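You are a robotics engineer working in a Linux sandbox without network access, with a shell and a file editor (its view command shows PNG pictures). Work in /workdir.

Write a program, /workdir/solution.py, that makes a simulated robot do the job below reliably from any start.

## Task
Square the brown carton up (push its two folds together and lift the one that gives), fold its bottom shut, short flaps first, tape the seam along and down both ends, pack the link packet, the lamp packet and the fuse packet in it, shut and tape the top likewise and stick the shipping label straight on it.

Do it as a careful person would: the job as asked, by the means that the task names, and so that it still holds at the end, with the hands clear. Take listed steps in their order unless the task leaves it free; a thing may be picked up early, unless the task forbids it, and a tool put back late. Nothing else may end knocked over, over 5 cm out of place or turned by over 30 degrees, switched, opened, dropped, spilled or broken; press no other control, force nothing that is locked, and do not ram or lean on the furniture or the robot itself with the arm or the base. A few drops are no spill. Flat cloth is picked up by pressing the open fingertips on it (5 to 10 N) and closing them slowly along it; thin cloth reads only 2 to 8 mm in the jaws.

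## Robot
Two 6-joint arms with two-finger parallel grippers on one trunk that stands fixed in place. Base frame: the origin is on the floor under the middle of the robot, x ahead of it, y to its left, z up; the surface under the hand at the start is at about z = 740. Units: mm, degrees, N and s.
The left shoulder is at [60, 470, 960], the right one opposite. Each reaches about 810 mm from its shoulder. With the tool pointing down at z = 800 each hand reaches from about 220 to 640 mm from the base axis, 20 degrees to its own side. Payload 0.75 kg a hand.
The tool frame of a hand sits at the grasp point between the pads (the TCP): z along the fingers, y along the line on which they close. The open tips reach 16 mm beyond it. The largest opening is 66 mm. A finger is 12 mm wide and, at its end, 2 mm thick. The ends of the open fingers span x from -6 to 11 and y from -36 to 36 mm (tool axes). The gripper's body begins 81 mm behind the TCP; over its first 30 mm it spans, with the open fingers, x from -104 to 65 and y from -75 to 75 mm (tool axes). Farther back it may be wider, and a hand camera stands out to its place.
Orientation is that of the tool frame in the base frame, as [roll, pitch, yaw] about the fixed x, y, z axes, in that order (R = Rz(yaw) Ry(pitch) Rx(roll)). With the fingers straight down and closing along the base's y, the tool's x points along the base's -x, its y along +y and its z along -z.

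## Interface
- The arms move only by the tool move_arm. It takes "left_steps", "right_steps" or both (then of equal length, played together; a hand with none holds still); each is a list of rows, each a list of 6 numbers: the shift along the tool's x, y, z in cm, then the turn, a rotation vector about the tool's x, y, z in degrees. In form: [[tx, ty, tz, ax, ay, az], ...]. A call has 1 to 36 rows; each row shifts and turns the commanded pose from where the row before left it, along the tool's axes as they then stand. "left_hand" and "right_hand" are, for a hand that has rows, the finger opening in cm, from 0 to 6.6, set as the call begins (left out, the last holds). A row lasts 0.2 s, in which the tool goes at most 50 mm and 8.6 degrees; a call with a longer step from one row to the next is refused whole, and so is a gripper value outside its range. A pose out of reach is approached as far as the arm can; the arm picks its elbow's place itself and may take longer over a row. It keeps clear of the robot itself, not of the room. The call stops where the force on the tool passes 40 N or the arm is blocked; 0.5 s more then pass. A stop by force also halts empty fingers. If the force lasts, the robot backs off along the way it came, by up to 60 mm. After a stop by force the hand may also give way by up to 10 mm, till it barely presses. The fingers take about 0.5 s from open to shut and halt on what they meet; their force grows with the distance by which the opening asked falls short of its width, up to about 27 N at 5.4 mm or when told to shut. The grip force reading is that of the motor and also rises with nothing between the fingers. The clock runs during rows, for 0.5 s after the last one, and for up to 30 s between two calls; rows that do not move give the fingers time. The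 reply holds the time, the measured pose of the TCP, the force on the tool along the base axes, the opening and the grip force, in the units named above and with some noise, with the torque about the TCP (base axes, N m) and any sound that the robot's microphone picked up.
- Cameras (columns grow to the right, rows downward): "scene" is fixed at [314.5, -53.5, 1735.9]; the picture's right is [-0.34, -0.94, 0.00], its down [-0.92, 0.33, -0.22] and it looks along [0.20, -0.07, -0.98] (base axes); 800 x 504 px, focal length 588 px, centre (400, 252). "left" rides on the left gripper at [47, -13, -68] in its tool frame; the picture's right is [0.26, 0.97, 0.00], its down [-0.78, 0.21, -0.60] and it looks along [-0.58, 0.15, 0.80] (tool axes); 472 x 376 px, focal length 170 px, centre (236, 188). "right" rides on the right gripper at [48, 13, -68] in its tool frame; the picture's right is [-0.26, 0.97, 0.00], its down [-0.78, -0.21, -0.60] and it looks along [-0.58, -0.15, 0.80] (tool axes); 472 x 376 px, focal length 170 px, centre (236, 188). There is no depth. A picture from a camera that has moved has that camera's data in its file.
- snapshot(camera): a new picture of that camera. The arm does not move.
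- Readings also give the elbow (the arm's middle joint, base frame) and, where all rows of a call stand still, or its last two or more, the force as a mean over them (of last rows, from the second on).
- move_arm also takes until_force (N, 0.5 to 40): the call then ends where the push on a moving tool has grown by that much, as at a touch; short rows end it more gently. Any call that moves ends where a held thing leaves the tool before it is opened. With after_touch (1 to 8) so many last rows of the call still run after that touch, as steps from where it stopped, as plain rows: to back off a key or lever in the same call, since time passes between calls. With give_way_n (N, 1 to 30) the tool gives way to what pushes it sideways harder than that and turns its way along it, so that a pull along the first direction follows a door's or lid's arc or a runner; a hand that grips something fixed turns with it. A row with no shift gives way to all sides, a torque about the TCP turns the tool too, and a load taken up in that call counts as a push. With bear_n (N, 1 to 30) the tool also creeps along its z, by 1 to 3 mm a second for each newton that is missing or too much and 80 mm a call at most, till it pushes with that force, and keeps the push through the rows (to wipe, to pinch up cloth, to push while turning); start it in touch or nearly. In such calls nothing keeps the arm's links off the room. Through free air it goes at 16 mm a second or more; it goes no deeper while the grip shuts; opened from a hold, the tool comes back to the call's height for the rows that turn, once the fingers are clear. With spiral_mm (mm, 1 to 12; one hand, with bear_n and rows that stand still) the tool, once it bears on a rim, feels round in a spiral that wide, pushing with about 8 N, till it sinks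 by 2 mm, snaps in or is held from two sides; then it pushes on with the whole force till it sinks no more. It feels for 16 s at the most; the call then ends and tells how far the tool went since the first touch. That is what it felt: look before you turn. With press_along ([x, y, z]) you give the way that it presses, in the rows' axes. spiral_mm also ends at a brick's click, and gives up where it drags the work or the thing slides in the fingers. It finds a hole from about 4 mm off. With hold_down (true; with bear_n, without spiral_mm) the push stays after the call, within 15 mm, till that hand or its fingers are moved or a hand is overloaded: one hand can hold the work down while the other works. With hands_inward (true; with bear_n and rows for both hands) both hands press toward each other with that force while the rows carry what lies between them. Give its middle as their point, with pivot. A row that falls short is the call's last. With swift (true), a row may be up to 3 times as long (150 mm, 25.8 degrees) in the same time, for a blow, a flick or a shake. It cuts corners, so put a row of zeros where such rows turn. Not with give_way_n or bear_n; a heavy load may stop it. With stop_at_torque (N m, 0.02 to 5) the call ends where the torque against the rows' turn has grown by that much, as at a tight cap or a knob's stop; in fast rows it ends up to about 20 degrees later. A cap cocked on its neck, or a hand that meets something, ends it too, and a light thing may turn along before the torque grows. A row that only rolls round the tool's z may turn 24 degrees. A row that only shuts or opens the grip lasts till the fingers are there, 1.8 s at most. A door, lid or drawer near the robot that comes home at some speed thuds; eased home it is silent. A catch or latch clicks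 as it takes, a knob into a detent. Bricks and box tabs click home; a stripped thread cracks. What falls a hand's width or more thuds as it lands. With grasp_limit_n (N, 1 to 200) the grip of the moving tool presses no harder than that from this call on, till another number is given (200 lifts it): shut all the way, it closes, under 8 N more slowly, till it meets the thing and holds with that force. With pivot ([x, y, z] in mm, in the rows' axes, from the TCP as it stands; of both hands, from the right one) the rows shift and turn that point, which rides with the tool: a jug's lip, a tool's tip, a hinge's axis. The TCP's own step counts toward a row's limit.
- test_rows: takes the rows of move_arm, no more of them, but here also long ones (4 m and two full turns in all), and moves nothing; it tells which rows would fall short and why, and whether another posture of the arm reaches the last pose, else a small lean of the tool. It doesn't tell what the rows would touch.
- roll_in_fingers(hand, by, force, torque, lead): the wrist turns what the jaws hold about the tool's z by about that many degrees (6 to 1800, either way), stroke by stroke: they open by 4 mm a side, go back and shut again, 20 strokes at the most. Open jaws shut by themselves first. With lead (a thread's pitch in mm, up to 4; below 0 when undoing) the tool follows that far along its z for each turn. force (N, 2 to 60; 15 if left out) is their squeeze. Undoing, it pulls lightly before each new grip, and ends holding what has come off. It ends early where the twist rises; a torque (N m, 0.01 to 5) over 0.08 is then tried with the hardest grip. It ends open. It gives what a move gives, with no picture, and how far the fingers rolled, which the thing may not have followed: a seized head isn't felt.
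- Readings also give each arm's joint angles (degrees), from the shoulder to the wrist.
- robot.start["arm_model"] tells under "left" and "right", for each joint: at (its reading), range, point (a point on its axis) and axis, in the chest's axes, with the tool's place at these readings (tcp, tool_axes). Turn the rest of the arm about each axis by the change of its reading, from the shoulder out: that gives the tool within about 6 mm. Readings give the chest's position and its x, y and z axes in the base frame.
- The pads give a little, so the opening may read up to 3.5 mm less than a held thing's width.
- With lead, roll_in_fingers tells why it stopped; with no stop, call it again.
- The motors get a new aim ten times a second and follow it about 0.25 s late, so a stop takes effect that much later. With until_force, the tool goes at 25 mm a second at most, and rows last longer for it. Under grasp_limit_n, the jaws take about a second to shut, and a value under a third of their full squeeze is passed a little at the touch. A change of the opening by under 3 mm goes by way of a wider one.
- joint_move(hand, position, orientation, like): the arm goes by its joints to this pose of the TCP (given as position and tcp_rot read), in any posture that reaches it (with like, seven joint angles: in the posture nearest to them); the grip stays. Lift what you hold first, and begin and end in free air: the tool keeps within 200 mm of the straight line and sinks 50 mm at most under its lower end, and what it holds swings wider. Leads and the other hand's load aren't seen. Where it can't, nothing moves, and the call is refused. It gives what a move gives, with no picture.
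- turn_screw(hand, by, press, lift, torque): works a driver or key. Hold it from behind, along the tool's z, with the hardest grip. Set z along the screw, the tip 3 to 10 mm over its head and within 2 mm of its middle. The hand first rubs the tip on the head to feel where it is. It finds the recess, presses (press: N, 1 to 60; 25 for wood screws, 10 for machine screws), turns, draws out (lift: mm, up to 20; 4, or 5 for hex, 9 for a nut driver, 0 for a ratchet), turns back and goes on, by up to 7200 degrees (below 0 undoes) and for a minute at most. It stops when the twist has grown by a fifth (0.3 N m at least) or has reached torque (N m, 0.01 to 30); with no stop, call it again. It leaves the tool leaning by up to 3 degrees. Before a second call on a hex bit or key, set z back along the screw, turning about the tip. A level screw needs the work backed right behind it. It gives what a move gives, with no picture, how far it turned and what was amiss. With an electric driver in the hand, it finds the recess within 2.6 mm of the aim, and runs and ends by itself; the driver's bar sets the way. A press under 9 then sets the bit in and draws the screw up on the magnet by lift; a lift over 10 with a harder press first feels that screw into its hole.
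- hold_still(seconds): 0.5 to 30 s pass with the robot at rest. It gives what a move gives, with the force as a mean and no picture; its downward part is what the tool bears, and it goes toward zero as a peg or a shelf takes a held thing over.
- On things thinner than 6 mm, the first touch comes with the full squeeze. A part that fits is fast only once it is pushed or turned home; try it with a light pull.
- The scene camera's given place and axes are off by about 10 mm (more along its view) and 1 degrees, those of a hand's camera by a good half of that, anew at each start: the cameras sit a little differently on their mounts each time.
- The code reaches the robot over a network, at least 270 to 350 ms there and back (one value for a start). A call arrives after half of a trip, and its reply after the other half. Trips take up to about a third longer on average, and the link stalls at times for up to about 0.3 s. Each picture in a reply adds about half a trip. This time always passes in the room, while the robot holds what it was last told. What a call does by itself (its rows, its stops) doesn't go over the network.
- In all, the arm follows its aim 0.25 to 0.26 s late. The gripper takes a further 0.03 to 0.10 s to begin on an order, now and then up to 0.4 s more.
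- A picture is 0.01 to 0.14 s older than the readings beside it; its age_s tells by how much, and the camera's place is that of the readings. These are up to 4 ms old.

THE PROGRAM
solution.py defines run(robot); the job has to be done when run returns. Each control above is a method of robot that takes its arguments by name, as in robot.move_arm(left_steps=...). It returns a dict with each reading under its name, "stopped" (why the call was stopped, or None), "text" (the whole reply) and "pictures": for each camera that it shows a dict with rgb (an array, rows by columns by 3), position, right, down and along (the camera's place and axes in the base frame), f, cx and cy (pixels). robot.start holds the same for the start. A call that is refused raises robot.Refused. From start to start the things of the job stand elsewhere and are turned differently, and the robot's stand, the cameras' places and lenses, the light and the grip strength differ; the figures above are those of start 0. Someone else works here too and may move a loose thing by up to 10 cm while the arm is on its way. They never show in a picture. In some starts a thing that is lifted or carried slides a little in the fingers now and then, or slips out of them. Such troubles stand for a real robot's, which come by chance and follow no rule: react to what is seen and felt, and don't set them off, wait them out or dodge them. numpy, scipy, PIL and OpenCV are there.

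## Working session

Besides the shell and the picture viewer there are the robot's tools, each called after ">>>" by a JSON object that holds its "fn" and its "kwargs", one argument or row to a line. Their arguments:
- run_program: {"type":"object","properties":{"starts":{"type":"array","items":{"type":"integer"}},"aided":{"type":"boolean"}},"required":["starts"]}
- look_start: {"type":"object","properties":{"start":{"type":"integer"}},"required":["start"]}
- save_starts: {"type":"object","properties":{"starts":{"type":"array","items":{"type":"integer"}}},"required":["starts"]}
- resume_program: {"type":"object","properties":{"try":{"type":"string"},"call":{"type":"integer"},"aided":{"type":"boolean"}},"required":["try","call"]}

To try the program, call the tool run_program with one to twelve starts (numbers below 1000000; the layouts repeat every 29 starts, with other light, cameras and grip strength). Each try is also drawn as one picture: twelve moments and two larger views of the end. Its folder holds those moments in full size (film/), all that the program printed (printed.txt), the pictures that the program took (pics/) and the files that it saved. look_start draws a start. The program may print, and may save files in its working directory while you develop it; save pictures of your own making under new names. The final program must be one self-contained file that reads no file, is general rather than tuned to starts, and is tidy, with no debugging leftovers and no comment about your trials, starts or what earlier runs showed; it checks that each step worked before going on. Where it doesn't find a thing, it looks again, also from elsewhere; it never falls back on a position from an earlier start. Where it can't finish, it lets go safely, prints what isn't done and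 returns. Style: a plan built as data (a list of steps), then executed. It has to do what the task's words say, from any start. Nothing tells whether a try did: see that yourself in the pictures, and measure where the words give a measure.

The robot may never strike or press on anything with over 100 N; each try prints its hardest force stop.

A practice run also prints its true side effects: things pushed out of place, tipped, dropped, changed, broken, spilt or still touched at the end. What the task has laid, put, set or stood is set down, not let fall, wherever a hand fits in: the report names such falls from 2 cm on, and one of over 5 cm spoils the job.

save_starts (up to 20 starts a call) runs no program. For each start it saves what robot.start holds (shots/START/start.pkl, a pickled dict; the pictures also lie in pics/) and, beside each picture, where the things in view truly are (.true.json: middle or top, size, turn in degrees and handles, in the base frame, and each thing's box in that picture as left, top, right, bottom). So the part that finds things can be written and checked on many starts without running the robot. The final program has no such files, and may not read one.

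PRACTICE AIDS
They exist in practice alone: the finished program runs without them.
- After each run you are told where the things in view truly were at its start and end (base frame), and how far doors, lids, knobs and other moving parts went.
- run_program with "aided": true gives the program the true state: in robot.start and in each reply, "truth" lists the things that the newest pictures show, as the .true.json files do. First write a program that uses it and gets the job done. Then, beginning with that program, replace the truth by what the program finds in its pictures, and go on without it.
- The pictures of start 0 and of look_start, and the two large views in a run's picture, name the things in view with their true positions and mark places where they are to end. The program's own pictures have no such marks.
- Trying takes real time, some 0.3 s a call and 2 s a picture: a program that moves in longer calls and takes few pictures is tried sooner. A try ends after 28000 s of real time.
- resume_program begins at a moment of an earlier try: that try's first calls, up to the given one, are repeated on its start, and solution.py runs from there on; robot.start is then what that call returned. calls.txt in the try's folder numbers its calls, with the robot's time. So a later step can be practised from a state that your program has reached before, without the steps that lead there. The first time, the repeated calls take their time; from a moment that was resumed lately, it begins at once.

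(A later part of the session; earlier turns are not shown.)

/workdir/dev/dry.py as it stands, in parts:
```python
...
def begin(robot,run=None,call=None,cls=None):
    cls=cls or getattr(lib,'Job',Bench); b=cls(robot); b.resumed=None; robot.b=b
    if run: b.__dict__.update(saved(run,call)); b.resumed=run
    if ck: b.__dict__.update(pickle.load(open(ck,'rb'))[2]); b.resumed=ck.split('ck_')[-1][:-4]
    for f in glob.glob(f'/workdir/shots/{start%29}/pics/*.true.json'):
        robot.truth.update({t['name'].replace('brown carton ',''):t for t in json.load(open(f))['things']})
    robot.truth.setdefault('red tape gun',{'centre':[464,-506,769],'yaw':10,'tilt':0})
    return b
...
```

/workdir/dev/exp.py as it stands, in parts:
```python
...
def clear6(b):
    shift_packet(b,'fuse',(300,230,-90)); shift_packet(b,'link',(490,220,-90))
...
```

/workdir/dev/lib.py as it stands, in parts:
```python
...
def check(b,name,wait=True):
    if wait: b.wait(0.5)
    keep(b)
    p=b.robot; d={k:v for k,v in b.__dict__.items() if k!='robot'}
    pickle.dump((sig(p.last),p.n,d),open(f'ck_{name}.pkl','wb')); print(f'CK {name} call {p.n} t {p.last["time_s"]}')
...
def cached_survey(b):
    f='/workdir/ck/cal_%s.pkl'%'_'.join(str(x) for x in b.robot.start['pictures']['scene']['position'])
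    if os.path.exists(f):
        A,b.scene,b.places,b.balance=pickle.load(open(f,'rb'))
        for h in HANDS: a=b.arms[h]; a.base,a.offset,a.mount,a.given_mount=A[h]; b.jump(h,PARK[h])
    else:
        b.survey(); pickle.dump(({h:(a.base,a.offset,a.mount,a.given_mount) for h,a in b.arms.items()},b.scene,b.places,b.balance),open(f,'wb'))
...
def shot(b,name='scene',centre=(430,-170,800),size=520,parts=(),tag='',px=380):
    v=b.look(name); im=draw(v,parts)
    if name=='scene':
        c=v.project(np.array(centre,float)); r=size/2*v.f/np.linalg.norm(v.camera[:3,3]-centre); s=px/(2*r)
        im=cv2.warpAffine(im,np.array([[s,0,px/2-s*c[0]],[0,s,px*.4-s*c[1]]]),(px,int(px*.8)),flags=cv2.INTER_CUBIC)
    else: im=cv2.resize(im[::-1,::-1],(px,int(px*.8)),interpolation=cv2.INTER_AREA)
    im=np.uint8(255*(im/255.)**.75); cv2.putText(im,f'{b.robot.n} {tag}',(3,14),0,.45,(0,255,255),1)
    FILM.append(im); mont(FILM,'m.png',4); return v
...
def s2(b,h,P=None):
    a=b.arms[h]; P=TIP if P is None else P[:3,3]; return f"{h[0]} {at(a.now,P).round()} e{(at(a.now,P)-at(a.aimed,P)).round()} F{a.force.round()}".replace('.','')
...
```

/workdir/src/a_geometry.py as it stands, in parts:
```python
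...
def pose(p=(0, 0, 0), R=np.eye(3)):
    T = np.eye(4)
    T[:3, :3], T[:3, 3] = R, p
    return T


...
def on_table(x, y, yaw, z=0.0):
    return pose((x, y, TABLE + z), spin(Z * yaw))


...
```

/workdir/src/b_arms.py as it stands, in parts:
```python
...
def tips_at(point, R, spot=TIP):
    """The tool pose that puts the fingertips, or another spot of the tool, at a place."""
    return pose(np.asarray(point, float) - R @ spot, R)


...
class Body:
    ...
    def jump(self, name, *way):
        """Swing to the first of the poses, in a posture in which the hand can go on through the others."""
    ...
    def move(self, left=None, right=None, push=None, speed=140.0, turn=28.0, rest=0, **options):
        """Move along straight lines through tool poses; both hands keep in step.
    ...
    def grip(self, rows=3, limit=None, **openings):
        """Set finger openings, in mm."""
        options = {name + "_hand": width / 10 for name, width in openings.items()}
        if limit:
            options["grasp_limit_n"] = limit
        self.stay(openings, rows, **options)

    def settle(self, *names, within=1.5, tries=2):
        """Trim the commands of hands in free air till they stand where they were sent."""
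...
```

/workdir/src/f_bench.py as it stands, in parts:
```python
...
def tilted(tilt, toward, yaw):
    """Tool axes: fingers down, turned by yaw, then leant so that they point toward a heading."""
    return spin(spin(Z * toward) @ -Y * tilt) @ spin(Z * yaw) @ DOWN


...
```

```bash
cd /workdir; for f in dev/flaps028.py dev/tape031.py dev/tape034.py dev/tape039.py solution.py runs/015_start35/solution.py runs/017_start35/solution.py; do echo "#### $f"; cat $f; done
```

```text
#### dev/flaps028.py
import sys; sys.path.insert(0,'/workdir/dev')
from exp import *
def run(robot):
    b=begin(robot); see(b); F=rim(b)
    def rep(t): print(s2(b,'left'),s2(b,'right')); see(b,t)
    b.move(**{h:pose(Z*80)@b.arms[h].aimed@pose(-30*Z) for h in HANDS})
    for h,w in seq([short(F,0,33,40),short(F,130,33)]).items(): b.jump(h,*w)
    b.move(**short(F,0,33,10),left_hand=2.8,right_hand=2.8,speed=70,rest=1); b.settle(*HANDS)
    A=(0,10,20,30,40,50,60,75,90,105,120,128)
    b.move(**seq([short(F,a,33) for a in A]),push=seq([short_push(F,a,np.interp(a,[0,20,50,90,130],[0,9,9,6,6])) for a in A]),speed=50,rest=1); rep(A[-1])
    A=(110,90,70,55)
    b.move(**seq([short(F,a,33,10*(a<60)) for a in A]),push=seq([short_push(F,a,max(a-75,0)/10) for a in A]),speed=60); rep('rest')
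    F=rim(b); G=F@pose(-Y*70)
    b.move(left=[pose(-F[:3,0]*45)@b.left.aimed,pose(-F[:3,0]*45)@short(G,55,36,10)['left'],short(G,55,36,10)['left']],right=short(F@pose(Y*25),55,45,10)['right'],right_hand=0,rest=1); b.settle(*HANDS); check(b,'s6')
    b.move(left=[short(G,a,36)['left'] for a in (70,91)],right=[short(F@pose(Y*25),a,45)['right'] for a in (70,97)],push={h:-2*Z for h in HANDS},speed=40,rest=1); rep('pressed')
    P=pose(-F[:3,1]*1.7)@short(G,89,36)['left']; roll=lambda a:about(G[:3,3],-F[:3,0]*a)@P
    b.move(left=P,left_hand=0,grasp_limit_n=200,rest=3); rep('pinch')
    b.move(left=roll(42),turn=20,rest=1); rep('rolled'); shot(b,'left'); check(b,'s7')
    def far(a,off=0,up=0): return F@pose(Z*up)@tips_at(flap_pt(15,1,a,52,off),spin(-X*np.interp(a,[0,90],[30,15]))@tilted(42,180,180),HEEL)
    def push(s,a,f): return f*F[:3,:3]@[0,-s*np.cos(np.radians(a)),-np.sin(np.radians(a))]
    b.move(right=[pose(Z*100)@b.right.aimed,far(0,15,45),far(0,10)],rest=1); b.settle('right'); b.move(right=far(0),speed=40)
    for a,f in ((20,8),(45,8),(70,8),(90,8)):
        p=push(1,max(a,35),f); b.move(right=far(a),push={'right':p,'left':-2*Z-p*[.7,.7,0]},speed=40,rest=1); rep(a)
    b.move(push={'right':-20*Z},rest=1); rep('20N'); check(b,'s8')
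    b.move(left=roll(25),push={'left':0*Z})
    b.move(left=b.left.aimed@pose([0,-9*np.sign(b.left.aimed[:3,1]@F[:3,1]),0]),left_hand=2.2,rest=1)
    b.move(left=pose(-F[:3,0]*45)@b.left.aimed@pose(-20*Z),speed=50,rest=1); rep('out'); check(b,'s9')
#### dev/tape031.py
import sys; sys.path.insert(0,'/workdir/dev')
from exp import *
def run(robot):
    b=begin(robot); see(b); F=rim(b)
    def rep(t): print(s2(b,'left'),s2(b,'right')); see(b,t)
    def push(s,a,f): return f*F[:3,:3]@[0,-s*np.cos(np.radians(a)),-np.sin(np.radians(a))]
    def near(a,r=55,off=0): return F@tips_at(flap_pt(-3,-1,a,r,off+3),tilted(62,75,200))
    b.move(left=pose(Z*60)@b.left.aimed,left_hand=0)
    b.jump('left',pose([0,60,50])@near(20,off=30),near(20),near(90,80)); b.move(left=[near(20,off=30),near(20,off=8)],rest=1); b.settle('left')
    A=(20,30,45,60,75,90)
    b.move(left=[near(a) for a in A],push={'left':[push(-1,a,7*(a>20)) for a in A]},speed=50,rest=1)
    b.move(push={h:-12*Z for h in HANDS}); b.move(**{h:pose([-15,-35,0])@b.arms[h].aimed for h in HANDS},push={h:[-2,-5,-12] for h in HANDS},speed=30,rest=1)
    b.move(push={h:-12*Z for h in HANDS}); rep('drag'); b.carton[:2]+=np.array([-15,-35])*DRY; F=rim(b)
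    b.move(left=[near(90,55,14),near(90,81,16)],push={'left':0*Z},speed=50,rest=1); b.settle('left'); rep('over')
    b.move(left=near(90,81),push={'left':-8*Z},speed=30,rest=1)
    b.move(push={'left':-18*Z,'right':0*Z}); b.move(right=pose([0,-60,80])@b.right.aimed); rep('held'); check(b,'s10')
    pick_gun(b); F=rim(b)
    b.move(right=[pose([-40,0,80])@b.right.aimed,rol(b,F,60,90,40,20)]); b.look('right'); print(tg(b)); b.Rl=true_roller(b); check(b,'s11')
    b.move(right=[rol(b,F,-40,70,40,20),rol(b,F,-135,45,35),rol(b,F,-135,0,22),rol(b,F,-130,-45,15)],rest=1); b.settle('right'); b.right.spot=b.Rl[:3,3]
    def rep(t,*more):
        for m in more: shot(b,m,tag=t)
        see(b,t); print(s2(b,'left'),s2(b,'right',b.Rl),tg(b).split('swing')[-1],[k for k in b.robot.truth if 'tape' in k and 'gun' not in k])
    check(b,'s12')
    def go(x,z,lean,n,f=8):
        p=f*F[:3,:3]@[np.cos(np.radians(n)),0,-np.sin(np.radians(n))]
        b.move(right=rol(b,F,x,z,lean),push={'right':p,'left':-18*Z-p*[.5,.5,0]},speed=35,rest=1)
    go(-115,-45,15,0,6); go(-115,5,22,0,6)
    go(-111,14,28,45,6); go(-100,17,33,90,6); go(-55,15,35,90); rep('top','left'); check(b,'s13')
    b.move(left=[near(90,81,8),near(90,25,8),near(90,25,0)],push={'left':[0*Z,0*Z,-18*Z]},speed=60,rest=1); rep('aside','left'); check(b,'s14')
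    go(40,15,45,90); rep('40','left'); go(98,15,55,90); rep('end'); check(b,'s15')
    go(111,11,60,135,5); go(115,0,62,180,5); go(115,-45,62,180,5); rep('down','right'); check(b,'s16')
    for l in (45,32,20): go(115,-45,l,180,5); rep(f'lean{l}')
    go(115,-60,20,180,5); rep('pull'); go(160,-60,40,180,0); go(160,60,40,180,0); rep('off','left')
#### dev/tape034.py
import sys; sys.path.insert(0,'/workdir/dev')
from exp import *
def run(robot):
    b=begin(robot); F=rim(b)
    def near(r,off=0): return F@tips_at(flap_pt(-3,-1,90,r,off+3),tilted(62,75,200))
    def rep(t,*more):
        for m in more: shot(b,m,tag=t)
        see(b,t); print(s2(b,'left'),s2(b,'right',b.Rl),tg(b).split('tool:')[-1],b.right.opening)
    def go(*way,**k):
        b.move(right=[rol(b,F,x,z,l) for x,z,l,n,f in way],push={'right':[f*F[:3,:3]@[np.cos(np.radians(n)),0,-np.sin(np.radians(n))] for x,z,l,n,f in way]},speed=35,rest=1,**k)
    go((-115,-45,15,0,9)); b.wait(1.5); rep('press')
    go((-115,-20,18,0,8)); go((-115,8,22,0,8)); rep('up')
    go((-111,14,26,45,8),(-100,17,30,90,8),(-68,15,32,90,8)); rep('top'); check(b,'s13')
    b.move(push={'left':0*Z},rest=1); b.move(left=near(81,18),speed=50,rest=1); b.move(left=near(20,14),rest=1); b.settle('left')
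    b.move(left=near(20),push={'left':-4*Z},speed=30,rest=1); b.move(push={'left':-18*Z}); rep('aside'); check(b,'s14')
    go((0,15,40,90,8)); rep('0'); go((80,15,50,90,8)); rep('end'); check(b,'s15')
    go((100,15,55,100,8),(111,11,58,135,7),(115,0,60,180,7)); go((115,-45,60,180,7)); rep('down'); check(b,'s16')
    for l in (48,42,37,32,27):
        go((115+max(42-l,0)*.5,-45,l,180,5)); print(l,s2(b,'right',b.Rl))
        if 'snap' in b.robot.last.get('text',''): break
    rep('cut'); go((160,-45,45,180,0))
    b.move(right=rol(b,F,130,-45,70,100)); rep('off','right')
    b.move(push={'left':0*Z},rest=1); b.move(left=near(20,60)); b.jump('left',F@pose([-170,0,0],tilted(50,0,0))); b.grip(left=66); rep('wall','left'); check(b,'s17')
#### dev/tape039.py
import sys; sys.path.insert(0,'/workdir/dev')
from exp import *
def run(robot):
    b=begin(robot); F=rim(b)
    def go(*way,speed=35):
        b.move(right=[rol(b,F,x,z,l) for x,z,l,n,f in way],push={'right':[f*F[:3,:3]@[np.cos(np.radians(n)),0,-np.sin(np.radians(n))] for x,z,l,n,f in way]},speed=speed)
        print(way[-1],at(inv(F)@b.right.now,b.Rl[:3,3]).round(),b.right.force.round(),b.right.opening)
    b.move(push={'right':-13*Z}); go((90,15,48,90,13))
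    go((92,17,50,90,0),(122,15,72,90,0),(122,-2,80,180,0))
    for f in (3,6,9): go((115,-2,80,180,f))
    for z in (-14,-26,-38,-50): go((115,z,80,180,10))
    for l in (55,45,38,32,26):
        go((115+max(45-l,0)*.5,-50,l,180,4))
        if 'snap' in heard(b): break
    go((160,-50,45,180,0),speed=100)
    b.move(right=rol(b,F,135,-45,72,85)); shot(b,'right'); print(tg(b))
    b.move(push={'left':0*Z},rest=1); b.move(left=pose(Z*60)@b.left.aimed); b.right.spot=TIP; check(b,'taped')
    put_gun(b); b.jump('right',PARK['right']); b.jump('left',PARK['left']); see(b,'gun'); b.look('right'); print(tr(b))
    flip(b,90,(400,-150,-90),-55); flip(b,90,(380,-150,-90),-65,shift=12); check(b,'upright')
    flip(b,0,(355,-20,-90),0,40,10); b.jump('right',PARK['right']); b.jump('left',PARK['left']); see(b,'moved'); check(b,'moved')
    places={'link':(492,222,-180),'lamp':(397,224,-66),'fuse':(302,231,0)}
    for n,x,fl in (('link',30,7),('lamp',-30,7),('fuse',0,44)):
        M=on_table(*b.carton[:3]); A,B,hold=pack_poses(n,places[n],M,x,fl); E=pack_poses(n,places[n],M,-15,fl)[1]; up=lambda P,z:pose(Z*(TABLE+z-at(P,TIP)[2]))@P
        b.jump('left',up(A,90),A,up(A,215),up(E,215),B); b.move(left=up(A,55),left_hand=6.6); b.settle('left'); b.move(left=A,speed=60); b.grip(left=0,limit=18,rows=6); print(b.left.opening)
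        b.move(left=[up(A,215),up(E,215),up(B,120)],rest=1); b.settle('left'); shot(b,'left')
        b.move(left=B,speed=50,rest=1); print(s2(b,'left')); see(b,n); b.grip(left=PACKETS[n][0]+10); b.move(left=[up(B,200),pose(Y*150)@up(B,220)]); see(b,n)
    check(b,'packed')
#### solution.py
import sys; sys.path.insert(0,'/workdir/dev')
from exp import *
def run(robot):
    b=begin(robot,'039_start35',249); print(b.right.limits)
    s=b.carton.copy(); C=lambda M,o:clamp(M,o,-65-s[ROLL],72,12); e=s.copy(); e[:4]=(380,-150,-90,90)
    Ms=[pose(Z*12)@carton_model(x)[0] for x in np.linspace(s,e,10)]; Ms+=[pose(-z*Z)@Ms[-1] for z in (6,12)]
    try:
        for part in [Ms[:6]]+[[m] for m in Ms[6:]]:
            b.move(**seq([C(m,0) for m in part]),speed=50,turn=15); print(s2(b,'left'),s2(b,'right'),b.right.q,b.right.q-b.right.goal)
    except Trouble as t: print(t)
    shot(b,centre=(350,-350,820),size=600)
    b.move(push={'left':0*Z,'right':0*Z}); b.move(**{h:pose([0,k*35,60])@b.arms[h].aimed for h,k in zip(HANDS,(1,-1))}); b.carton=e; see(b,'up'); check(b,'upright')
    flip(b,0,(355,-20,-90),0,40,10); b.jump('right',PARK['right']); b.jump('left',PARK['left']); see(b,'moved'); check(b,'moved')
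    places={'link':(492,222,-180),'lamp':(397,224,-66),'fuse':(302,231,0)}
    for n,x,fl in (('link',30,7),('lamp',-30,7),('fuse',0,44)):
        M=on_table(*b.carton[:3]); A,B,hold=pack_poses(n,places[n],M,x,fl); E=pack_poses(n,places[n],M,-15,fl)[1]; up=lambda P,z:pose(Z*(TABLE+z-at(P,TIP)[2]))@P
        b.jump('left',up(A,90),A,up(A,215),up(E,215),B); b.move(left=up(A,55),left_hand=6.6); b.settle('left'); b.move(left=A,speed=60); b.grip(left=0,limit=18,rows=6); print(b.left.opening)
        b.move(left=[up(A,215),up(E,215),up(B,120)],rest=1); b.settle('left'); shot(b,'left')
        b.move(left=B,speed=50,rest=1); print(s2(b,'left')); see(b,n); b.grip(left=PACKETS[n][0]+10); b.move(left=[up(B,200),pose(Y*150)@up(B,220)]); see(b,n)
    check(b,'packed')
#### runs/015_start35/solution.py
import sys; sys.path.insert(0,'/workdir/dev')
from exp import *
def run(robot):
    b=begin(robot); cached_survey(b); clear6(b)
    rz={6:8.5,35:7.5,64:6.5}[START]
    T=on_table(*b.places['carton']); P=lambda x,z:T@tips_at([x,0,z],tilted(0,180,180))
    b.jump('right',P(255,80)); b.move(right=[P(255,4),P(190,4),P(200,4),P(200,100)],speed=60); b.jump('right',PARK['right']); b.jump('left',PARK['left'])
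    b.places['carton'],sh=fit([b.look('scene')],flat_parts,b.places['carton']+[0,55,0],(15,15,5),'card'); print(b.places['carton'],sh,tr(b)[:40])
    T=on_table(*b.places['carton'])@pose([-100,0,3.5]); I=inv(T); R=T[:3,:3]
    Lp=lambda x,z,t: T@tips_at([x,0,z],tilted(t,0,0),TOE)
    Rp=lambda x,z,t: T@tips_at([x,0,z],tilted(t,180,180),TOE)
    toe=lambda h:at(I@b.arms[h].now,TOE)
    def rep(tag):
        b.look('scene'); print(tag,toe('left'),toe('right'),round(np.linalg.norm((toe('left')-toe('right'))[::2]),1),b.left.force,b.right.force,b.robot.truth.get('left wall',{}).get('now'),b.robot.truth.get('inside',{}).get('top'))
    b.jump('left',Lp(-25,80,28)); b.jump('right',Rp(355,80,30))
    b.move(left=Lp(-12,10,28),right=Rp(352,10,30)); b.settle('left','right')
    b.move(left=Lp(-12,1.2,28),right=Rp(352,1.5,30),push={'left':-4*Z,'right':-4*Z},rest=2); rep('table')
    dz=toe('right')[2]-1.5
    b.move(right=Rp(348,rz-3.5+dz,30),push={'left':-2*Z,'right':0*Z},speed=30,rest=1); b.settle('right',within=.6,tries=4); rep('level')
    b.move(left=Lp(0,1.2,28),right=Rp(340,rz-3.5+dz,30),speed=20,rest=1); rep('touch')
    def squeeze(f,a): d=R@spin(-Y*a)@X; return {'left':f*R@X*np.cos(np.radians(a))-3*Z,'right':-f*d}
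    b.move(push=squeeze(6,1),rest=1); rep('6N')
    A=[T@pose(R=spin(-Y*a))@I for a in (5,10)]
    b.move(left=[a@b.left.aimed for a in A],right=[a@b.right.aimed for a in A],push=squeeze(6,11),speed=50,rest=1); rep('lift'); check(b,'s1')
    L0=np.linalg.norm((toe('left')-toe('right'))[::2])
    for f in (10,13,16,19,22):
        b.move(push=squeeze(f,11),rest=2); rep(f)
        if np.linalg.norm((toe('left')-toe('right'))[::2])<L0-4 or DRY: break
    else: return
    def arc(t): return Rp(200+140*np.cos(np.radians(t)),140*np.sin(np.radians(t))+dz,22)
    for t,f in ((40,10),(55,7),(75,5),(95,4),(108,4)):
        lt=np.interp(t,[25,95],[38,56])
        b.move(left=Lp(-2,10*np.sin(np.radians(lt))-3.5,lt),right=arc(t),push=squeeze(f,t*.4),speed=50,rest=1); rep(t)
    shot(b); check(b,'s2')
    b.move(right=arc(118),speed=50,rest=1); rep(118); b.settle('right'); rep('settled'); shot(b); shot(b,'left'); shot(b,'right')
    b.move(right=[arc(t) for t in (105,92,80)],push={'left':0*Z,'right':0*Z},speed=50,rest=1); rep('back')
    b.move(left=[Lp(-20,12,56),Lp(-60,100,40)],right=Rp(300,180,22)); rep('free'); shot(b); check(b,'s3')
#### runs/017_start35/solution.py
import sys; sys.path.insert(0,'/workdir/dev')
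from exp import *
def run(robot):
    b=begin(robot); b.carton=np.r_[415,-108,-89,0,76,np.zeros(8)]
    b.jump('left',pose((300,130,930),tilted(50,-60,-60)))
    see(b,'start'); b.look('left')
    for goal in (135,147):
        T=carton_model(b.carton)[1][0][1]@pose([100,0,-3.5]); sk=b.carton[SKEW]
        def top(t,up=0): return T@tips_at([80+140*np.cos(np.radians(t)),0,7+140*np.sin(np.radians(t))+up],tilted(20,180,180),HEEL)
        b.move(right=top(sk,25)); b.settle('right'); b.move(right=top(sk),push={'right':-5*Z},speed=50,rest=1); print(s2(b,'right'))
        b.move(right=[top(t) for t in np.linspace(sk,goal,8)],speed=70,rest=1); print(s2(b,'right')); see(b,goal)
        b.move(right=[top(t) for t in np.linspace(goal,92,6)]+[top(90,40)],push={'right':[-k*Z for k in (5,4,3,2,1,0,0)]},speed=70)
        b.move(right=T@tips_at([220,0,200],tilted(20,180,180)))
        M=see(b,'rest'); b.look('left')
        if b.carton[SKEW]>84: break
    check(b,'s4')
    def clamp(M,out,roll): return {h:M@pose(R=spin(X*roll))@tips_at([s*(103.5+out),0,0],tilted(72,90+90*s,90+90*s),TOE) for h,s in (('left',-1),('right',1))}
    def both(Ms,out,roll): return {h:[clamp(m,out,roll)[h] for m in Ms] for h in HANDS}
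    for h,p in clamp(pose(Z*90)@M,35,45).items(): b.jump(h,p)
    b.move(**clamp(M,20,45)); b.settle(*HANDS)
    f=M[:3,0]*5
    b.move(**clamp(M,0,45),speed=40); b.move(push={'left':f,'right':-f},rest=1); print(s2(b,'left'),s2(b,'right')); see(b,'clamp')
    E=on_table(400,-115,-90)
    Ms=[]
    for r in np.linspace(0,90,7):
        z=73.5*np.cos(np.radians(r))+119.5*np.sin(np.radians(r))+12
        Ms.append(blend(pose(-73.5*Z)@M,E,r/90)@pose(Z*z,spin(-X*r)))
    b.move(**both(Ms[:4],0,45),speed=80); print(s2(b,'left'),s2(b,'right')); see(b,'half')
    Ms.append(pose(-12*Z)@Ms[-1])
    b.move(**both(Ms[4:],0,45),speed=80,rest=1); print(s2(b,'left'),s2(b,'right')); see(b,'down')
    b.move(push={'left':0*Z,'right':0*Z}); b.move(**clamp(Ms[-1],30,45),speed=60); see(b,'free'); check(b,'s5')
```

View /workdir/start0/pics/000_scene.png

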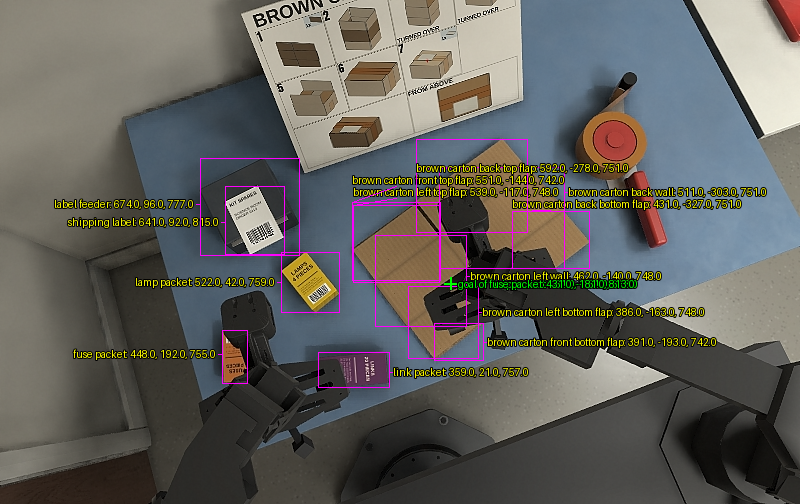

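```bash
cd /workdir; python - <<'E'
import json,glob
for s in range(19):
    T={}
    for f in sorted(glob.glob(f'shots/{s}/pics/*.true.json')):
        for t in json.load(open(f))['things']: T[t['name']]=t
    if s==0:
        for n,t in T.items():
            if 'carton' not in n: print({k:v for k,v in t.items() if k!='box'})
    o=f'{s:2d}'
    for n in T:
        if 'carton ' in n: continue
    for key in ('brown carton','link','lamp','fuse','label feeder','shipping','gun','leaflet'):
        m=[t for n,t in T.items() if (key in n if key!='brown carton' else n==key)]
        o+=f" | {key.split()[-1][:4]} "+(f"{m[0]['centre'][0]:.0f},{m[0]['centre'][1]:.0f},{m[0]['yaw']:.0f}" if m else '-')
    print(o)
E
```

```text
{'name': 'link packet', 'centre': [359.0, 21.0, 757.0], 'size': [50.0, 110.0, 35.0], 'yaw': 165.0, 'tilt': 0, 'foot_top_z': [740.0, 775.0]}
{'name': 'lamp packet', 'centre': [522.0, 42.0, 759.0], 'size': [52.0, 85.0, 38.0], 'yaw': -70.0, 'tilt': 0, 'foot_top_z': [740.0, 778.0]}
{'name': 'fuse packet', 'centre': [448.0, 192.0, 755.0], 'size': [45.0, 85.0, 30.0], 'yaw': 75.0, 'tilt': 0, 'foot_top_z': [740.0, 770.0]}
{'name': 'shipping label', 'centre': [641.0, 92.0, 815.0], 'size': [60.0, 100.0, 0.0], 'yaw': -82.0, 'tilt': 0, 'foot_top_z': [814.0, 816.0]}
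{'name': 'label feeder', 'centre': [674.0, 96.0, 777.0], 'size': [120.0, 118.0, 75.0], 'yaw': -82.0, 'tilt': 0, 'foot_top_z': [740.0, 815.0]}
 0 | cart 471,-169,-73 | link 359,21,165 | lamp 522,42,-70 | fuse 448,192,75 | feed 674,96,-82 | ship 641,92,-82 | gun - | leaf -
 1 | cart 376,-131,-86 | link 467,31,99 | lamp 474,145,129 | fuse 298,165,112 | feed 606,90,-90 | ship 573,90,-90 | gun - | leaf -
 2 | cart 381,-176,-93 | link 387,40,49 | lamp 432,204,15 | fuse 330,230,26 | feed - | ship 570,143,-88 | gun 481,-518,19 | leaf 769,-270,-88
 3 | cart - | link 482,71,67 | lamp 592,225,-55 | fuse 441,210,119 | feed 641,58,-98 | ship 609,62,-98 | gun - | leaf -
 4 | cart 398,-224,-82 | link 512,19,142 | lamp 505,176,14 | fuse 389,21,-100 | feed - | ship 630,99,-76 | gun - | leaf -
 5 | cart 406,-207,-58 | link 562,-110,27 | lamp 302,115,-9 | fuse 438,-8,-60 | feed 520,142,-93 | ship 487,144,-93 | gun 450,-566,14 | leaf -
 6 | cart 420,-140,-90 | link 428,64,-68 | lamp 398,224,-66 | fuse 302,61,-161 | feed 606,90,-90 | ship 573,90,-90 | gun - | leaf -
 7 | cart - | link 372,25,34 | lamp 537,59,-88 | fuse 376,155,71 | feed 676,88,-61 | ship 647,72,-61 | gun - | leaf -
 8 | cart 470,-190,-90 | link 356,18,134 | lamp 530,101,161 | fuse 353,155,-119 | feed 656,40,-90 | ship 623,40,-90 | gun - | leaf -
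 9 | cart 415,-190,-20 | link 493,200,118 | lamp 379,19,14 | fuse 360,242,156 | feed 579,54,-117 | ship 550,69,-117 | gun 502,-490,5 | leaf -
10 | cart - | link 381,52,133 | lamp 527,128,-160 | fuse 390,245,-112 | feed 647,91,-97 | ship 615,95,-97 | gun 492,-500,6 | leaf 779,-257,-90
11 | cart 542,-241,-84 | link 449,-50,-179 | lamp 504,99,174 | fuse 393,161,45 | feed 672,87,-72 | ship 640,76,-72 | gun 511,-556,-3 | leaf -
12 | cart 351,-215,-61 | link 391,0,98 | lamp 465,164,-20 | fuse 261,149,144 | feed 553,14,-101 | ship 521,20,-101 | gun 399,-548,20 | leaf -
13 | cart - | link 394,-19,65 | lamp 386,150,14 | fuse 273,158,-139 | feed - | ship 530,17,-90 | gun - | leaf -
14 | cart 470,-190,-90 | link 347,15,-4 | lamp 449,82,128 | fuse 462,171,82 | feed 656,40,-90 | ship 623,40,-90 | gun 514,-556,10 | leaf -
15 | cart 392,-207,-74 | link 426,-25,54 | lamp 626,-52,-93 | fuse 375,95,-180 | feed 663,95,-74 | ship 631,86,-74 | gun 527,-519,14 | leaf -
16 | cart 385,-182,-65 | link 371,178,-98 | lamp 502,49,17 | fuse 379,86,55 | feed 624,108,-87 | ship 591,106,-87 | gun - | leaf 743,-216,-93
17 | cart 429,-224,-79 | link 397,-30,-91 | lamp 450,132,19 | fuse 327,136,-6 | feed 597,42,-93 | ship 564,44,-93 | gun 499,-575,22 | leaf -
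18 | cart 441,-103,-82 | link 463,92,-78 | lamp 501,209,-105 | fuse 378,301,89 | feed - | ship 663,144,-87 | gun - | leaf -
```

```bash
cd /workdir; grep -l -i goal shots/*/pics/*.json start0/pics/*.json runs/040_start35/*.txt 2>/dev/null | head -3; ls runs/040_start35 | head -30; ls pics | head; cat > solution.py <<'E'
import sys; sys.path.insert(0,'/workdir/dev')
from exp import *
def run(robot):
    b=begin(robot); cached_survey(b); clear6(b)
    L=on_table(573,90,0,75)
    def lab(tag,*cams):
        for c in cams or ('left',): shot(b,c,centre=at(b.left.now,TIP),size=300,tag=tag)
        t=b.robot.truth.get('shipping label'); print(tag,s2(b,'left'),b.left.opening,t and {k:v for k,v in t.items() if k not in('box','name')})
    R=lambda t,h:tilted(t,h,h-90)
    P=lambda x,z=0,t=68:L@tips_at([x,0,z],R(t,0))
    b.jump('right',pose((520,-40,850),tilted(55,90,90)))
    b.jump('left',P(-100,30),P(-36)); lab('look','left','right'); b.move(left=P(-65,3),left_hand=2.4); b.settle('left'); lab('near')
    b.move(left=P(-35,-2),speed=40); b.settle('left'); lab('in','left','right'); check(b,'in')
    b.grip(left=0,rows=5,limit=200); lab('shut','right')
    b.move(left=P(-65,0),speed=40); lab('30','right')
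    b.move(left=P(-135,10),speed=40); lab('100','right','left','scene'); check(b,'out')
def x(): pass
E
python dev/dry.py 35
```

```text
calls.txt
ck_moved.pkl
ck_packed.pkl
ck_upright.pkl
film
film.png
joints.txt
log.txt
m.png
pics
printed.txt
solution.py
states.pkl
v257_scene.pkl
v260_scene.pkl
v276_scene.pkl
v280_scene.pkl
v289_left.pkl
v291_scene.pkl
v294_scene.pkl
v302_left.pkl
v304_scene.pkl
v307_scene.pkl
v314_left.pkl
v316_scene.pkl
v319_scene.pkl
dry ok 21 calls 42 s
```

>>> {"fn": "run_program", "kwargs": {
  "starts": [35],
  "aided": true
}}

```text
start 35: the program ran to its end; ended at 56 s after 36 calls; force stops 0; side effects: ks label is still touched; picture: runs/041_start35/film.png
truly, at the start (base frame, mm): link packet middle [428.0, 64.0, 757.0], turned -68.0 degrees; brown carton inside top [378.0, -140.0, 813.0], turned -90.0 degrees; lamp packet middle [398.0, 224.0, 759.0], turned -66.0 degrees; fuse packet middle [302.0, 61.0, 755.0], turned -161.0 degrees; shipping label middle [573.0, 90.0, 815.0], turned -90.0 degrees; brown carton left bottom flap middle [340.0, -110.0, 748.0], turned to 0.0 degrees (shut 90.0, open 0.0); brown carton front bottom flap middle [336.0, -140.0, 742.0], turned to 0.0 degrees (shut 90.0, open 0.0); brown carton left wall middle [420.0, -110.0, 748.0], turned to 2.0 degrees (shut 90.0, open 0.0); brown carton back bottom flap middle [336.0, -280.0, 751.0], turned to 0.0 degrees (shut 90.0, open 0.0); brown carton back wall middle [420.0, -280.0, 751.0], turned to 178.0 degrees (shut 90.0, open 0.0); brown carton left top flap middle [500.0, -110.0, 748.0], turned to 0.0 degrees (shut 90.0, open 0.0); brown carton front top flap middle [504.0, -140.0, 742.0], turned to 0.0 degrees (shut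 90.0, open 0.0); brown carton back top flap middle [504.0, -280.0, 751.0], turned to 0.0 degrees (shut 90.0, open 0.0); label feeder middle [606.0, 90.0, 777.0], turned -90.0 degrees
truly, at the end (base frame, mm): link packet middle [492.0, 222.0, 757.0], turned -180.0 degrees; brown carton inside top [378.0, -140.0, 813.0], turned -90.0 degrees; lamp packet middle [397.0, 225.0, 759.0], turned -66.0 degrees; fuse packet middle [302.0, 231.0, 755.0], turned -180.0 degrees; shipping label middle [467.0, 92.0, 804.0], turned -90.0 degrees; brown carton left top flap middle [500.0, -110.0, 748.0], turned to 0.0 degrees (shut 90.0, open 0.0); brown carton front top flap middle [504.0, -140.0, 742.0], turned to 0.0 degrees (shut 90.0, open 0.0); brown carton left wall middle [420.0, -110.0, 748.0], turned to 2.0 degrees (shut 90.0, open 0.0); label feeder middle [606.0, 90.0, 777.0], turned -90.0 degrees; brown carton left bottom flap middle [340.0, -110.0, 748.0], turned to 0.0 degrees (shut 90.0, open 0.0); brown carton front bottom flap middle [336.0, -140.0, 742.0], turned to 0.0 degrees (shut 90.0, open 0.0); brown carton back top flap middle [504.0, -280.0, 751.0], turned to 0.0 degrees (shut 90.0, open 0.0); brown carton back wall middle [420.0, -280.0, 751.0], turned to 178.0 degrees (shut 90.0, open 0.0); brown carton back bottom flap middle [336.0, -280.0, 751.0], turned to 0.0 degrees (shut 90.0, open 0.0); carton leaflet middle [784.0, -240.0, 873.0], turned -90.0 degrees
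truly, parts that move: brown carton left bottom flap turns from 90 (shut) to 0 (open) degrees: 0 at the start, 0 to 0 on the way, 0 at the end; brown carton front bottom flap turns from 90 (shut) to 0 (open) degrees: 0 at the start, 0 to 0 on the way, 0 at the end; brown carton left wall turns from 90 (shut) to 0 (open) degrees: 2 at the start, 2 to 2 on the way, 2 at the end; brown carton back bottom flap turns from 90 (shut) to 0 (open) degrees: 0 at the start, 0 to 0 on the way, 0 at the end; brown carton back wall turns from 90 (shut) to 0 (open) degrees: 178 at the start, 178 to 178 on the way, 178 at the end; brown carton left top flap turns from 90 (shut) to 0 (open) degrees: 0 at the start, 0 to 0 on the way, 0 at the end; brown carton front top flap turns from 90 (shut) to 0 (open) degrees: 0 at the start, 0 to 0 on the way, 0 at the end; brown carton back top flap turns from 90 (shut) to 0 (open) degrees: 0 at the start, 0 to 0 on the way, 0 at the end
```

```bash
cd /workdir; cat runs/041_start35/log.txt
```

```text
look l [473  92 844] e[ 0  2 -1] F[ 2 -2  2] 66.0 {'centre': [573.0, 90.0, 815.0], 'size': [60.0, 100.0, 0.0], 'yaw': -90.0, 'tilt': 0, 'foot_top_z': [814.0, 816.0]}
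near l [509  91 818] e[ 1  1 -0] F[-2  3  2] 24.6 {'centre': [573.0, 90.0, 815.0], 'size': [60.0, 100.0, 0.0], 'yaw': -90.0, 'tilt': 0, 'foot_top_z': [814.0, 816.0]}
in l [538  90 813] e[ 0 -0 -0] F[-4  6  3] 24.6 {'centre': [573.0, 90.0, 815.0], 'size': [60.0, 100.0, 0.0], 'yaw': -90.0, 'tilt': 0, 'foot_top_z': [814.0, 816.0]}
CK in call 27 t 45.1
shut l [540  88 820] e[ 2 -2  7] F[-6  6  7] 0.0 {'centre': [574.0, 90.0, 821.0], 'size': [60.0, 100.0, 0.0], 'yaw': -90.0, 'tilt': 0, 'foot_top_z': [815.0, 827.0]}
30 l [508  90 812] e[ 0 -0 -3] F[ 5 -6 -6] 0.0 {'centre': [541.0, 92.0, 819.0], 'size': [60.0, 100.0, 0.0], 'yaw': -90.0, 'tilt': 25, 'foot_top_z': [805.0, 832.0]}
100 l [439  91 822] e[ 1  1 -3] F[ 4 -7 -5] 0.0 {'centre': [468.0, 91.0, 804.0], 'size': [60.0, 100.0, 0.0], 'yaw': -90.0, 'tilt': 32, 'foot_top_z': [779.0, 829.0]}
CK out call 36 t 55.5
```

View /workdir/runs/041_start35/m.png

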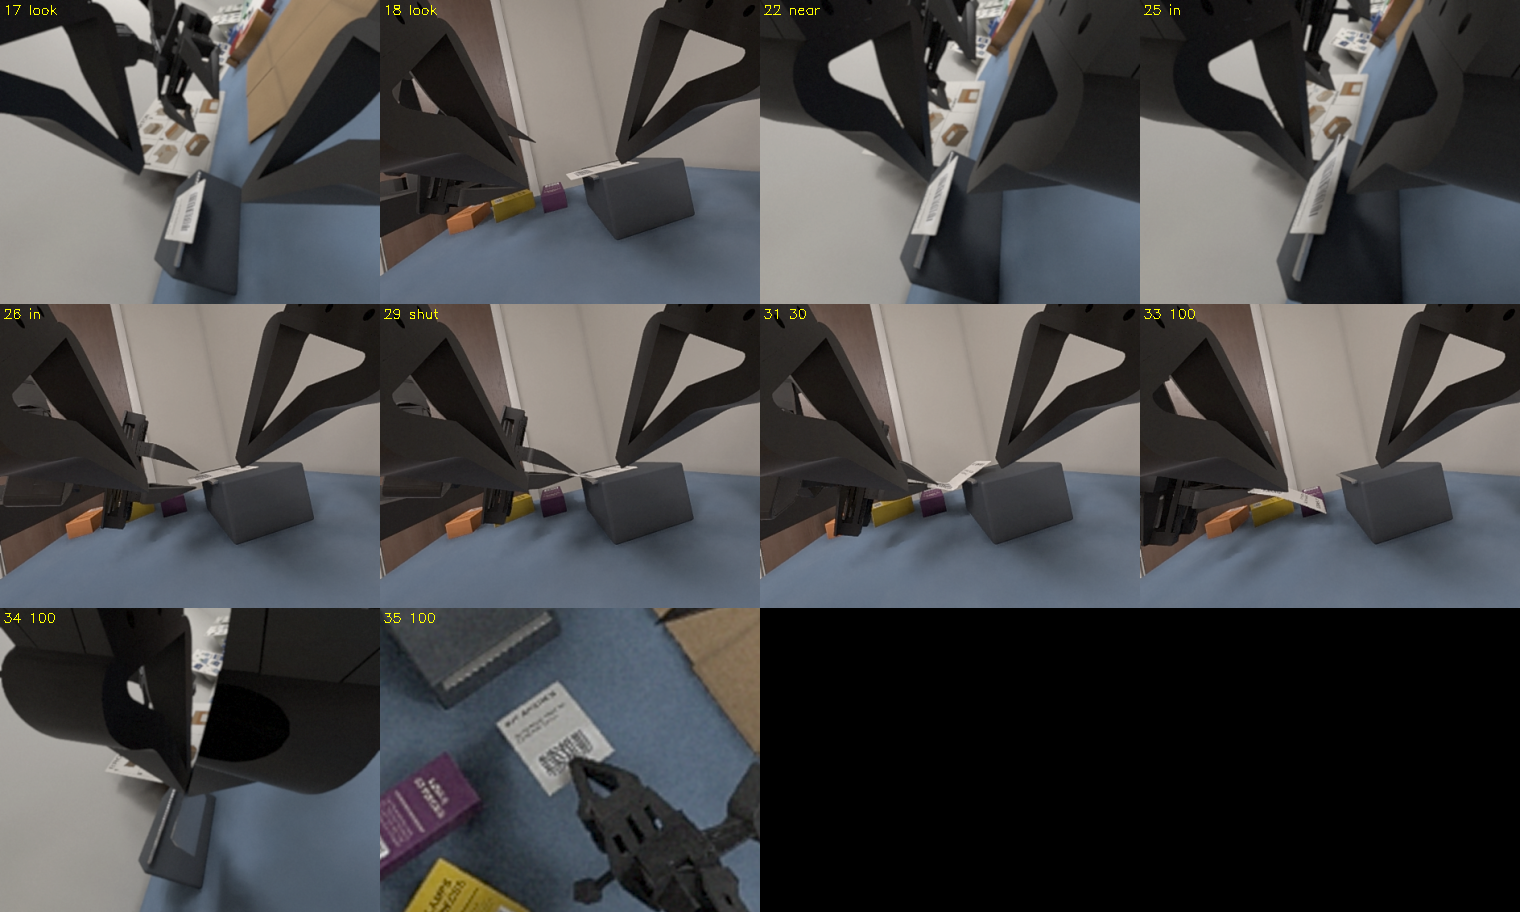

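```bash
cd /workdir; cat > solution.py <<'E'
import sys; sys.path.insert(0,'/workdir/dev')
from exp import *
def run(robot):
    b=begin(robot)
    def lab(tag,*cams):
        for c in cams or ('left',): shot(b,c,centre=(420,-130,750),size=260,tag=tag)
        t=b.robot.truth.get('shipping label'); print(tag,s2(b,'left'),s2(b,'right'),b.left.opening,t and [v for k,v in t.items() if k not in('box','name','size')])
    L=on_table(420,-120,-90,12)
    def P(a,up=0,back=0): 
        a=np.radians(a); return L@tips_at([50-84*np.cos(a)-back,0,84*np.sin(a)+up],tilted(52,0,-90))
    b.jump('right',pose((520,-230,830),tilted(55,125,125)))
    b.move(left=[pose(Z*60)@b.left.aimed,P(46,20)]); b.settle('left'); lab('over','right','scene')
    b.move(left=[P(46),P(35)],speed=40); lab('touch','right')
    b.move(left=[P(20),P(10),P(3)],speed=40,rest=1); lab('down','right','scene'); check(b,'down')
    Q=lambda x,z,y=0: L@tips_at([x,y,z],tilted(25,180,180),HEEL)
    b.move(right=Q(20,25),right_hand=3); b.move(right=Q(20,0),push={'right':-8*Z},speed=40,rest=2); lab('press','right')
    b.grip(left=6); lab('open','right')
    b.move(left=P(3,0,30),speed=30,rest=1); lab('back','right')
    b.move(left=P(3,60,70)); lab('away','left')
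    b.move(right=Q(20,20),push={'right':0*Z}); lab('lift','left')
    b.move(right=Q(-38,15)); b.move(right=Q(-38,0),push={'right':-8*Z},speed=40,rest=2); b.move(right=Q(60,80),push={'right':0*Z}); lab('end','left','scene')
E
python dev/dry.py 35 runs/041_start35/ck_out.pkl
```

```text
Traceback (most recent call last):
  File "/workdir/dev/dry.py", line 40, in <module>
    r=Fake(); g=runpy.run_path('/workdir/solution.py',{'print':lambda *a,**k:None}); g['run'](r); print('dry ok',r.n,'calls',round(r.last['time_s']),'s')
                                                                                     ~~~~~~~~^^^
  File "/workdir/solution.py", line 12, in run
    b.move(left=[pose(Z*60)@b.left.aimed,P(46,20)]); b.settle('left'); lab('over','right','scene')
    ~~~~~~^^^^^^^^^^^^^^^^^^^^^^^^^^^^^^^^^^^^^^^^^
  File "/workdir/src/b_arms.py", line 247, in move
    q = self.arms[name].onward(track[name][-1][0], blend(start, end, share))
  File "/workdir/src/b_arms.py", line 135, in onward
    raise Trouble(f"the {self.name} wrist would have to flip")
lib.Trouble: the left wrist would have to flip
```

```bash
cd /workdir; sed -i "s/b.move(left=\[pose(Z\*60)@b.left.aimed,P(46,20)\]); b.settle/b.move(left=pose(Z*60)@b.left.aimed); b.jump('left',P(46,20),P(3)); print(b.left.goal); b.settle/" solution.py; python dev/dry.py 35 runs/041_start35/ck_out.pkl
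```

```text
dry ok 16 calls 31 s
```

>>> {"fn": "resume_program", "kwargs": {
  "try": "041_start35",
  "call": 36,
  "aided": true
}}

```text
start 35: the program crashed; ended at 61 s after 4 calls; force stops 0; side effects: ks label is still touched; picture: runs/042_start35/film.png
truly, at the start (base frame, mm): link packet middle [428.0, 64.0, 757.0], turned -68.0 degrees; brown carton inside top [378.0, -140.0, 813.0], turned -90.0 degrees; lamp packet middle [398.0, 224.0, 759.0], turned -66.0 degrees; fuse packet middle [302.0, 61.0, 755.0], turned -161.0 degrees; shipping label middle [573.0, 90.0, 815.0], turned -90.0 degrees; brown carton left bottom flap middle [340.0, -110.0, 748.0], turned to 0.0 degrees (shut 90.0, open 0.0); brown carton front bottom flap middle [336.0, -140.0, 742.0], turned to 0.0 degrees (shut 90.0, open 0.0); brown carton left wall middle [420.0, -110.0, 748.0], turned to 2.0 degrees (shut 90.0, open 0.0); brown carton back bottom flap middle [336.0, -280.0, 751.0], turned to 0.0 degrees (shut 90.0, open 0.0); brown carton back wall middle [420.0, -280.0, 751.0], turned to 178.0 degrees (shut 90.0, open 0.0); brown carton left top flap middle [500.0, -110.0, 748.0], turned to 0.0 degrees (shut 90.0, open 0.0); brown carton front top flap middle [504.0, -140.0, 742.0], turned to 0.0 degrees (shut 90.0, open 0.0); brown carton back top flap middle [504.0, -280.0, 751.0], turned to 0.0 degrees (shut 90.0, open 0.0); label feeder middle [606.0, 90.0, 777.0], turned -90.0 degrees
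truly, at the end (base frame, mm): link packet middle [492.0, 222.0, 757.0], turned -180.0 degrees; brown carton inside top [378.0, -140.0, 813.0], turned -90.0 degrees; lamp packet middle [397.0, 225.0, 759.0], turned -66.0 degrees; fuse packet middle [302.0, 231.0, 755.0], turned -180.0 degrees; shipping label middle [523.0, 540.0, 1196.0], turned -48.0 degrees; brown carton back top flap middle [504.0, -280.0, 751.0], turned to 0.0 degrees (shut 90.0, open 0.0); brown carton front top flap middle [504.0, -140.0, 742.0], turned to 0.0 degrees (shut 90.0, open 0.0); brown carton back wall middle [420.0, -280.0, 751.0], turned to 178.0 degrees (shut 90.0, open 0.0); brown carton left top flap middle [500.0, -110.0, 748.0], turned to 0.0 degrees (shut 90.0, open 0.0); brown carton left wall middle [420.0, -110.0, 748.0], turned to 2.0 degrees (shut 90.0, open 0.0); brown carton back bottom flap middle [336.0, -280.0, 751.0], turned to 0.0 degrees (shut 90.0, open 0.0); brown carton front bottom flap middle [336.0, -140.0, 742.0], turned to 0.0 degrees (shut 90.0, open 0.0); brown carton left bottom flap middle [340.0, -110.0, 748.0], turned to 0.0 degrees (shut 90.0, open 0.0); carton leaflet middle [784.0, -240.0, 873.0], turned -90.0 degrees; red tape gun middle [464.0, -506.0, 769.0], turned 10.0 degrees; label feeder middle [606.0, 90.0, 777.0], turned -90.0 degrees
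truly, parts that move: brown carton left bottom flap turns from 90 (shut) to 0 (open) degrees: 0 at the start, 0 to 0 on the way, 0 at the end; brown carton front bottom flap turns from 90 (shut) to 0 (open) degrees: 0 at the start, 0 to 0 on the way, 0 at the end; brown carton left wall turns from 90 (shut) to 0 (open) degrees: 2 at the start, 2 to 2 on the way, 2 at the end; brown carton back bottom flap turns from 90 (shut) to 0 (open) degrees: 0 at the start, 0 to 0 on the way, 0 at the end; brown carton back wall turns from 90 (shut) to 0 (open) degrees: 178 at the start, 178 to 178 on the way, 178 at the end; brown carton left top flap turns from 90 (shut) to 0 (open) degrees: 0 at the start, 0 to 0 on the way, 0 at the end; brown carton front top flap turns from 90 (shut) to 0 (open) degrees: 0 at the start, 0 to 0 on the way, 0 at the end; brown carton back top flap turns from 90 (shut) to 0 (open) degrees: 0 at the start, 0 to 0 on the way, 0 at the end
Traceback (most recent call last):
  File "solution.py", line 12, in run
    b.move(left=pose(Z*60)@b.left.aimed); b.jump('left',P(46,20),P(3)); print(b.left.goal); b.settle('left'); lab('over','right','scene')
                                          ~~~~~~^^^^^^^^^^^^^^^^^^^^^^
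  File "/workdir/src/b_arms.py", line 222, in jump
    self.swing(name, np.r_[rest, wrist])
    ~~~~~~~~~~^^^^^^^^^^^^^^^^^^^^^^^^^^
  File "/workdir/src/b_arms.py", line 202, in swing
    stopped = self.take(self.robot.joint_move(
                        ~~~~~~~~~~~~~~~~~~~~~^
  File "/workdir/dev/lib.py", line 20, in f
    s.n+=1; r=getattr(s._r,k)(**kw); s.note(r)
              ~~~~~~~~~~~~~~~^^^^^^
Refused: it found no way there; nothing moved
```

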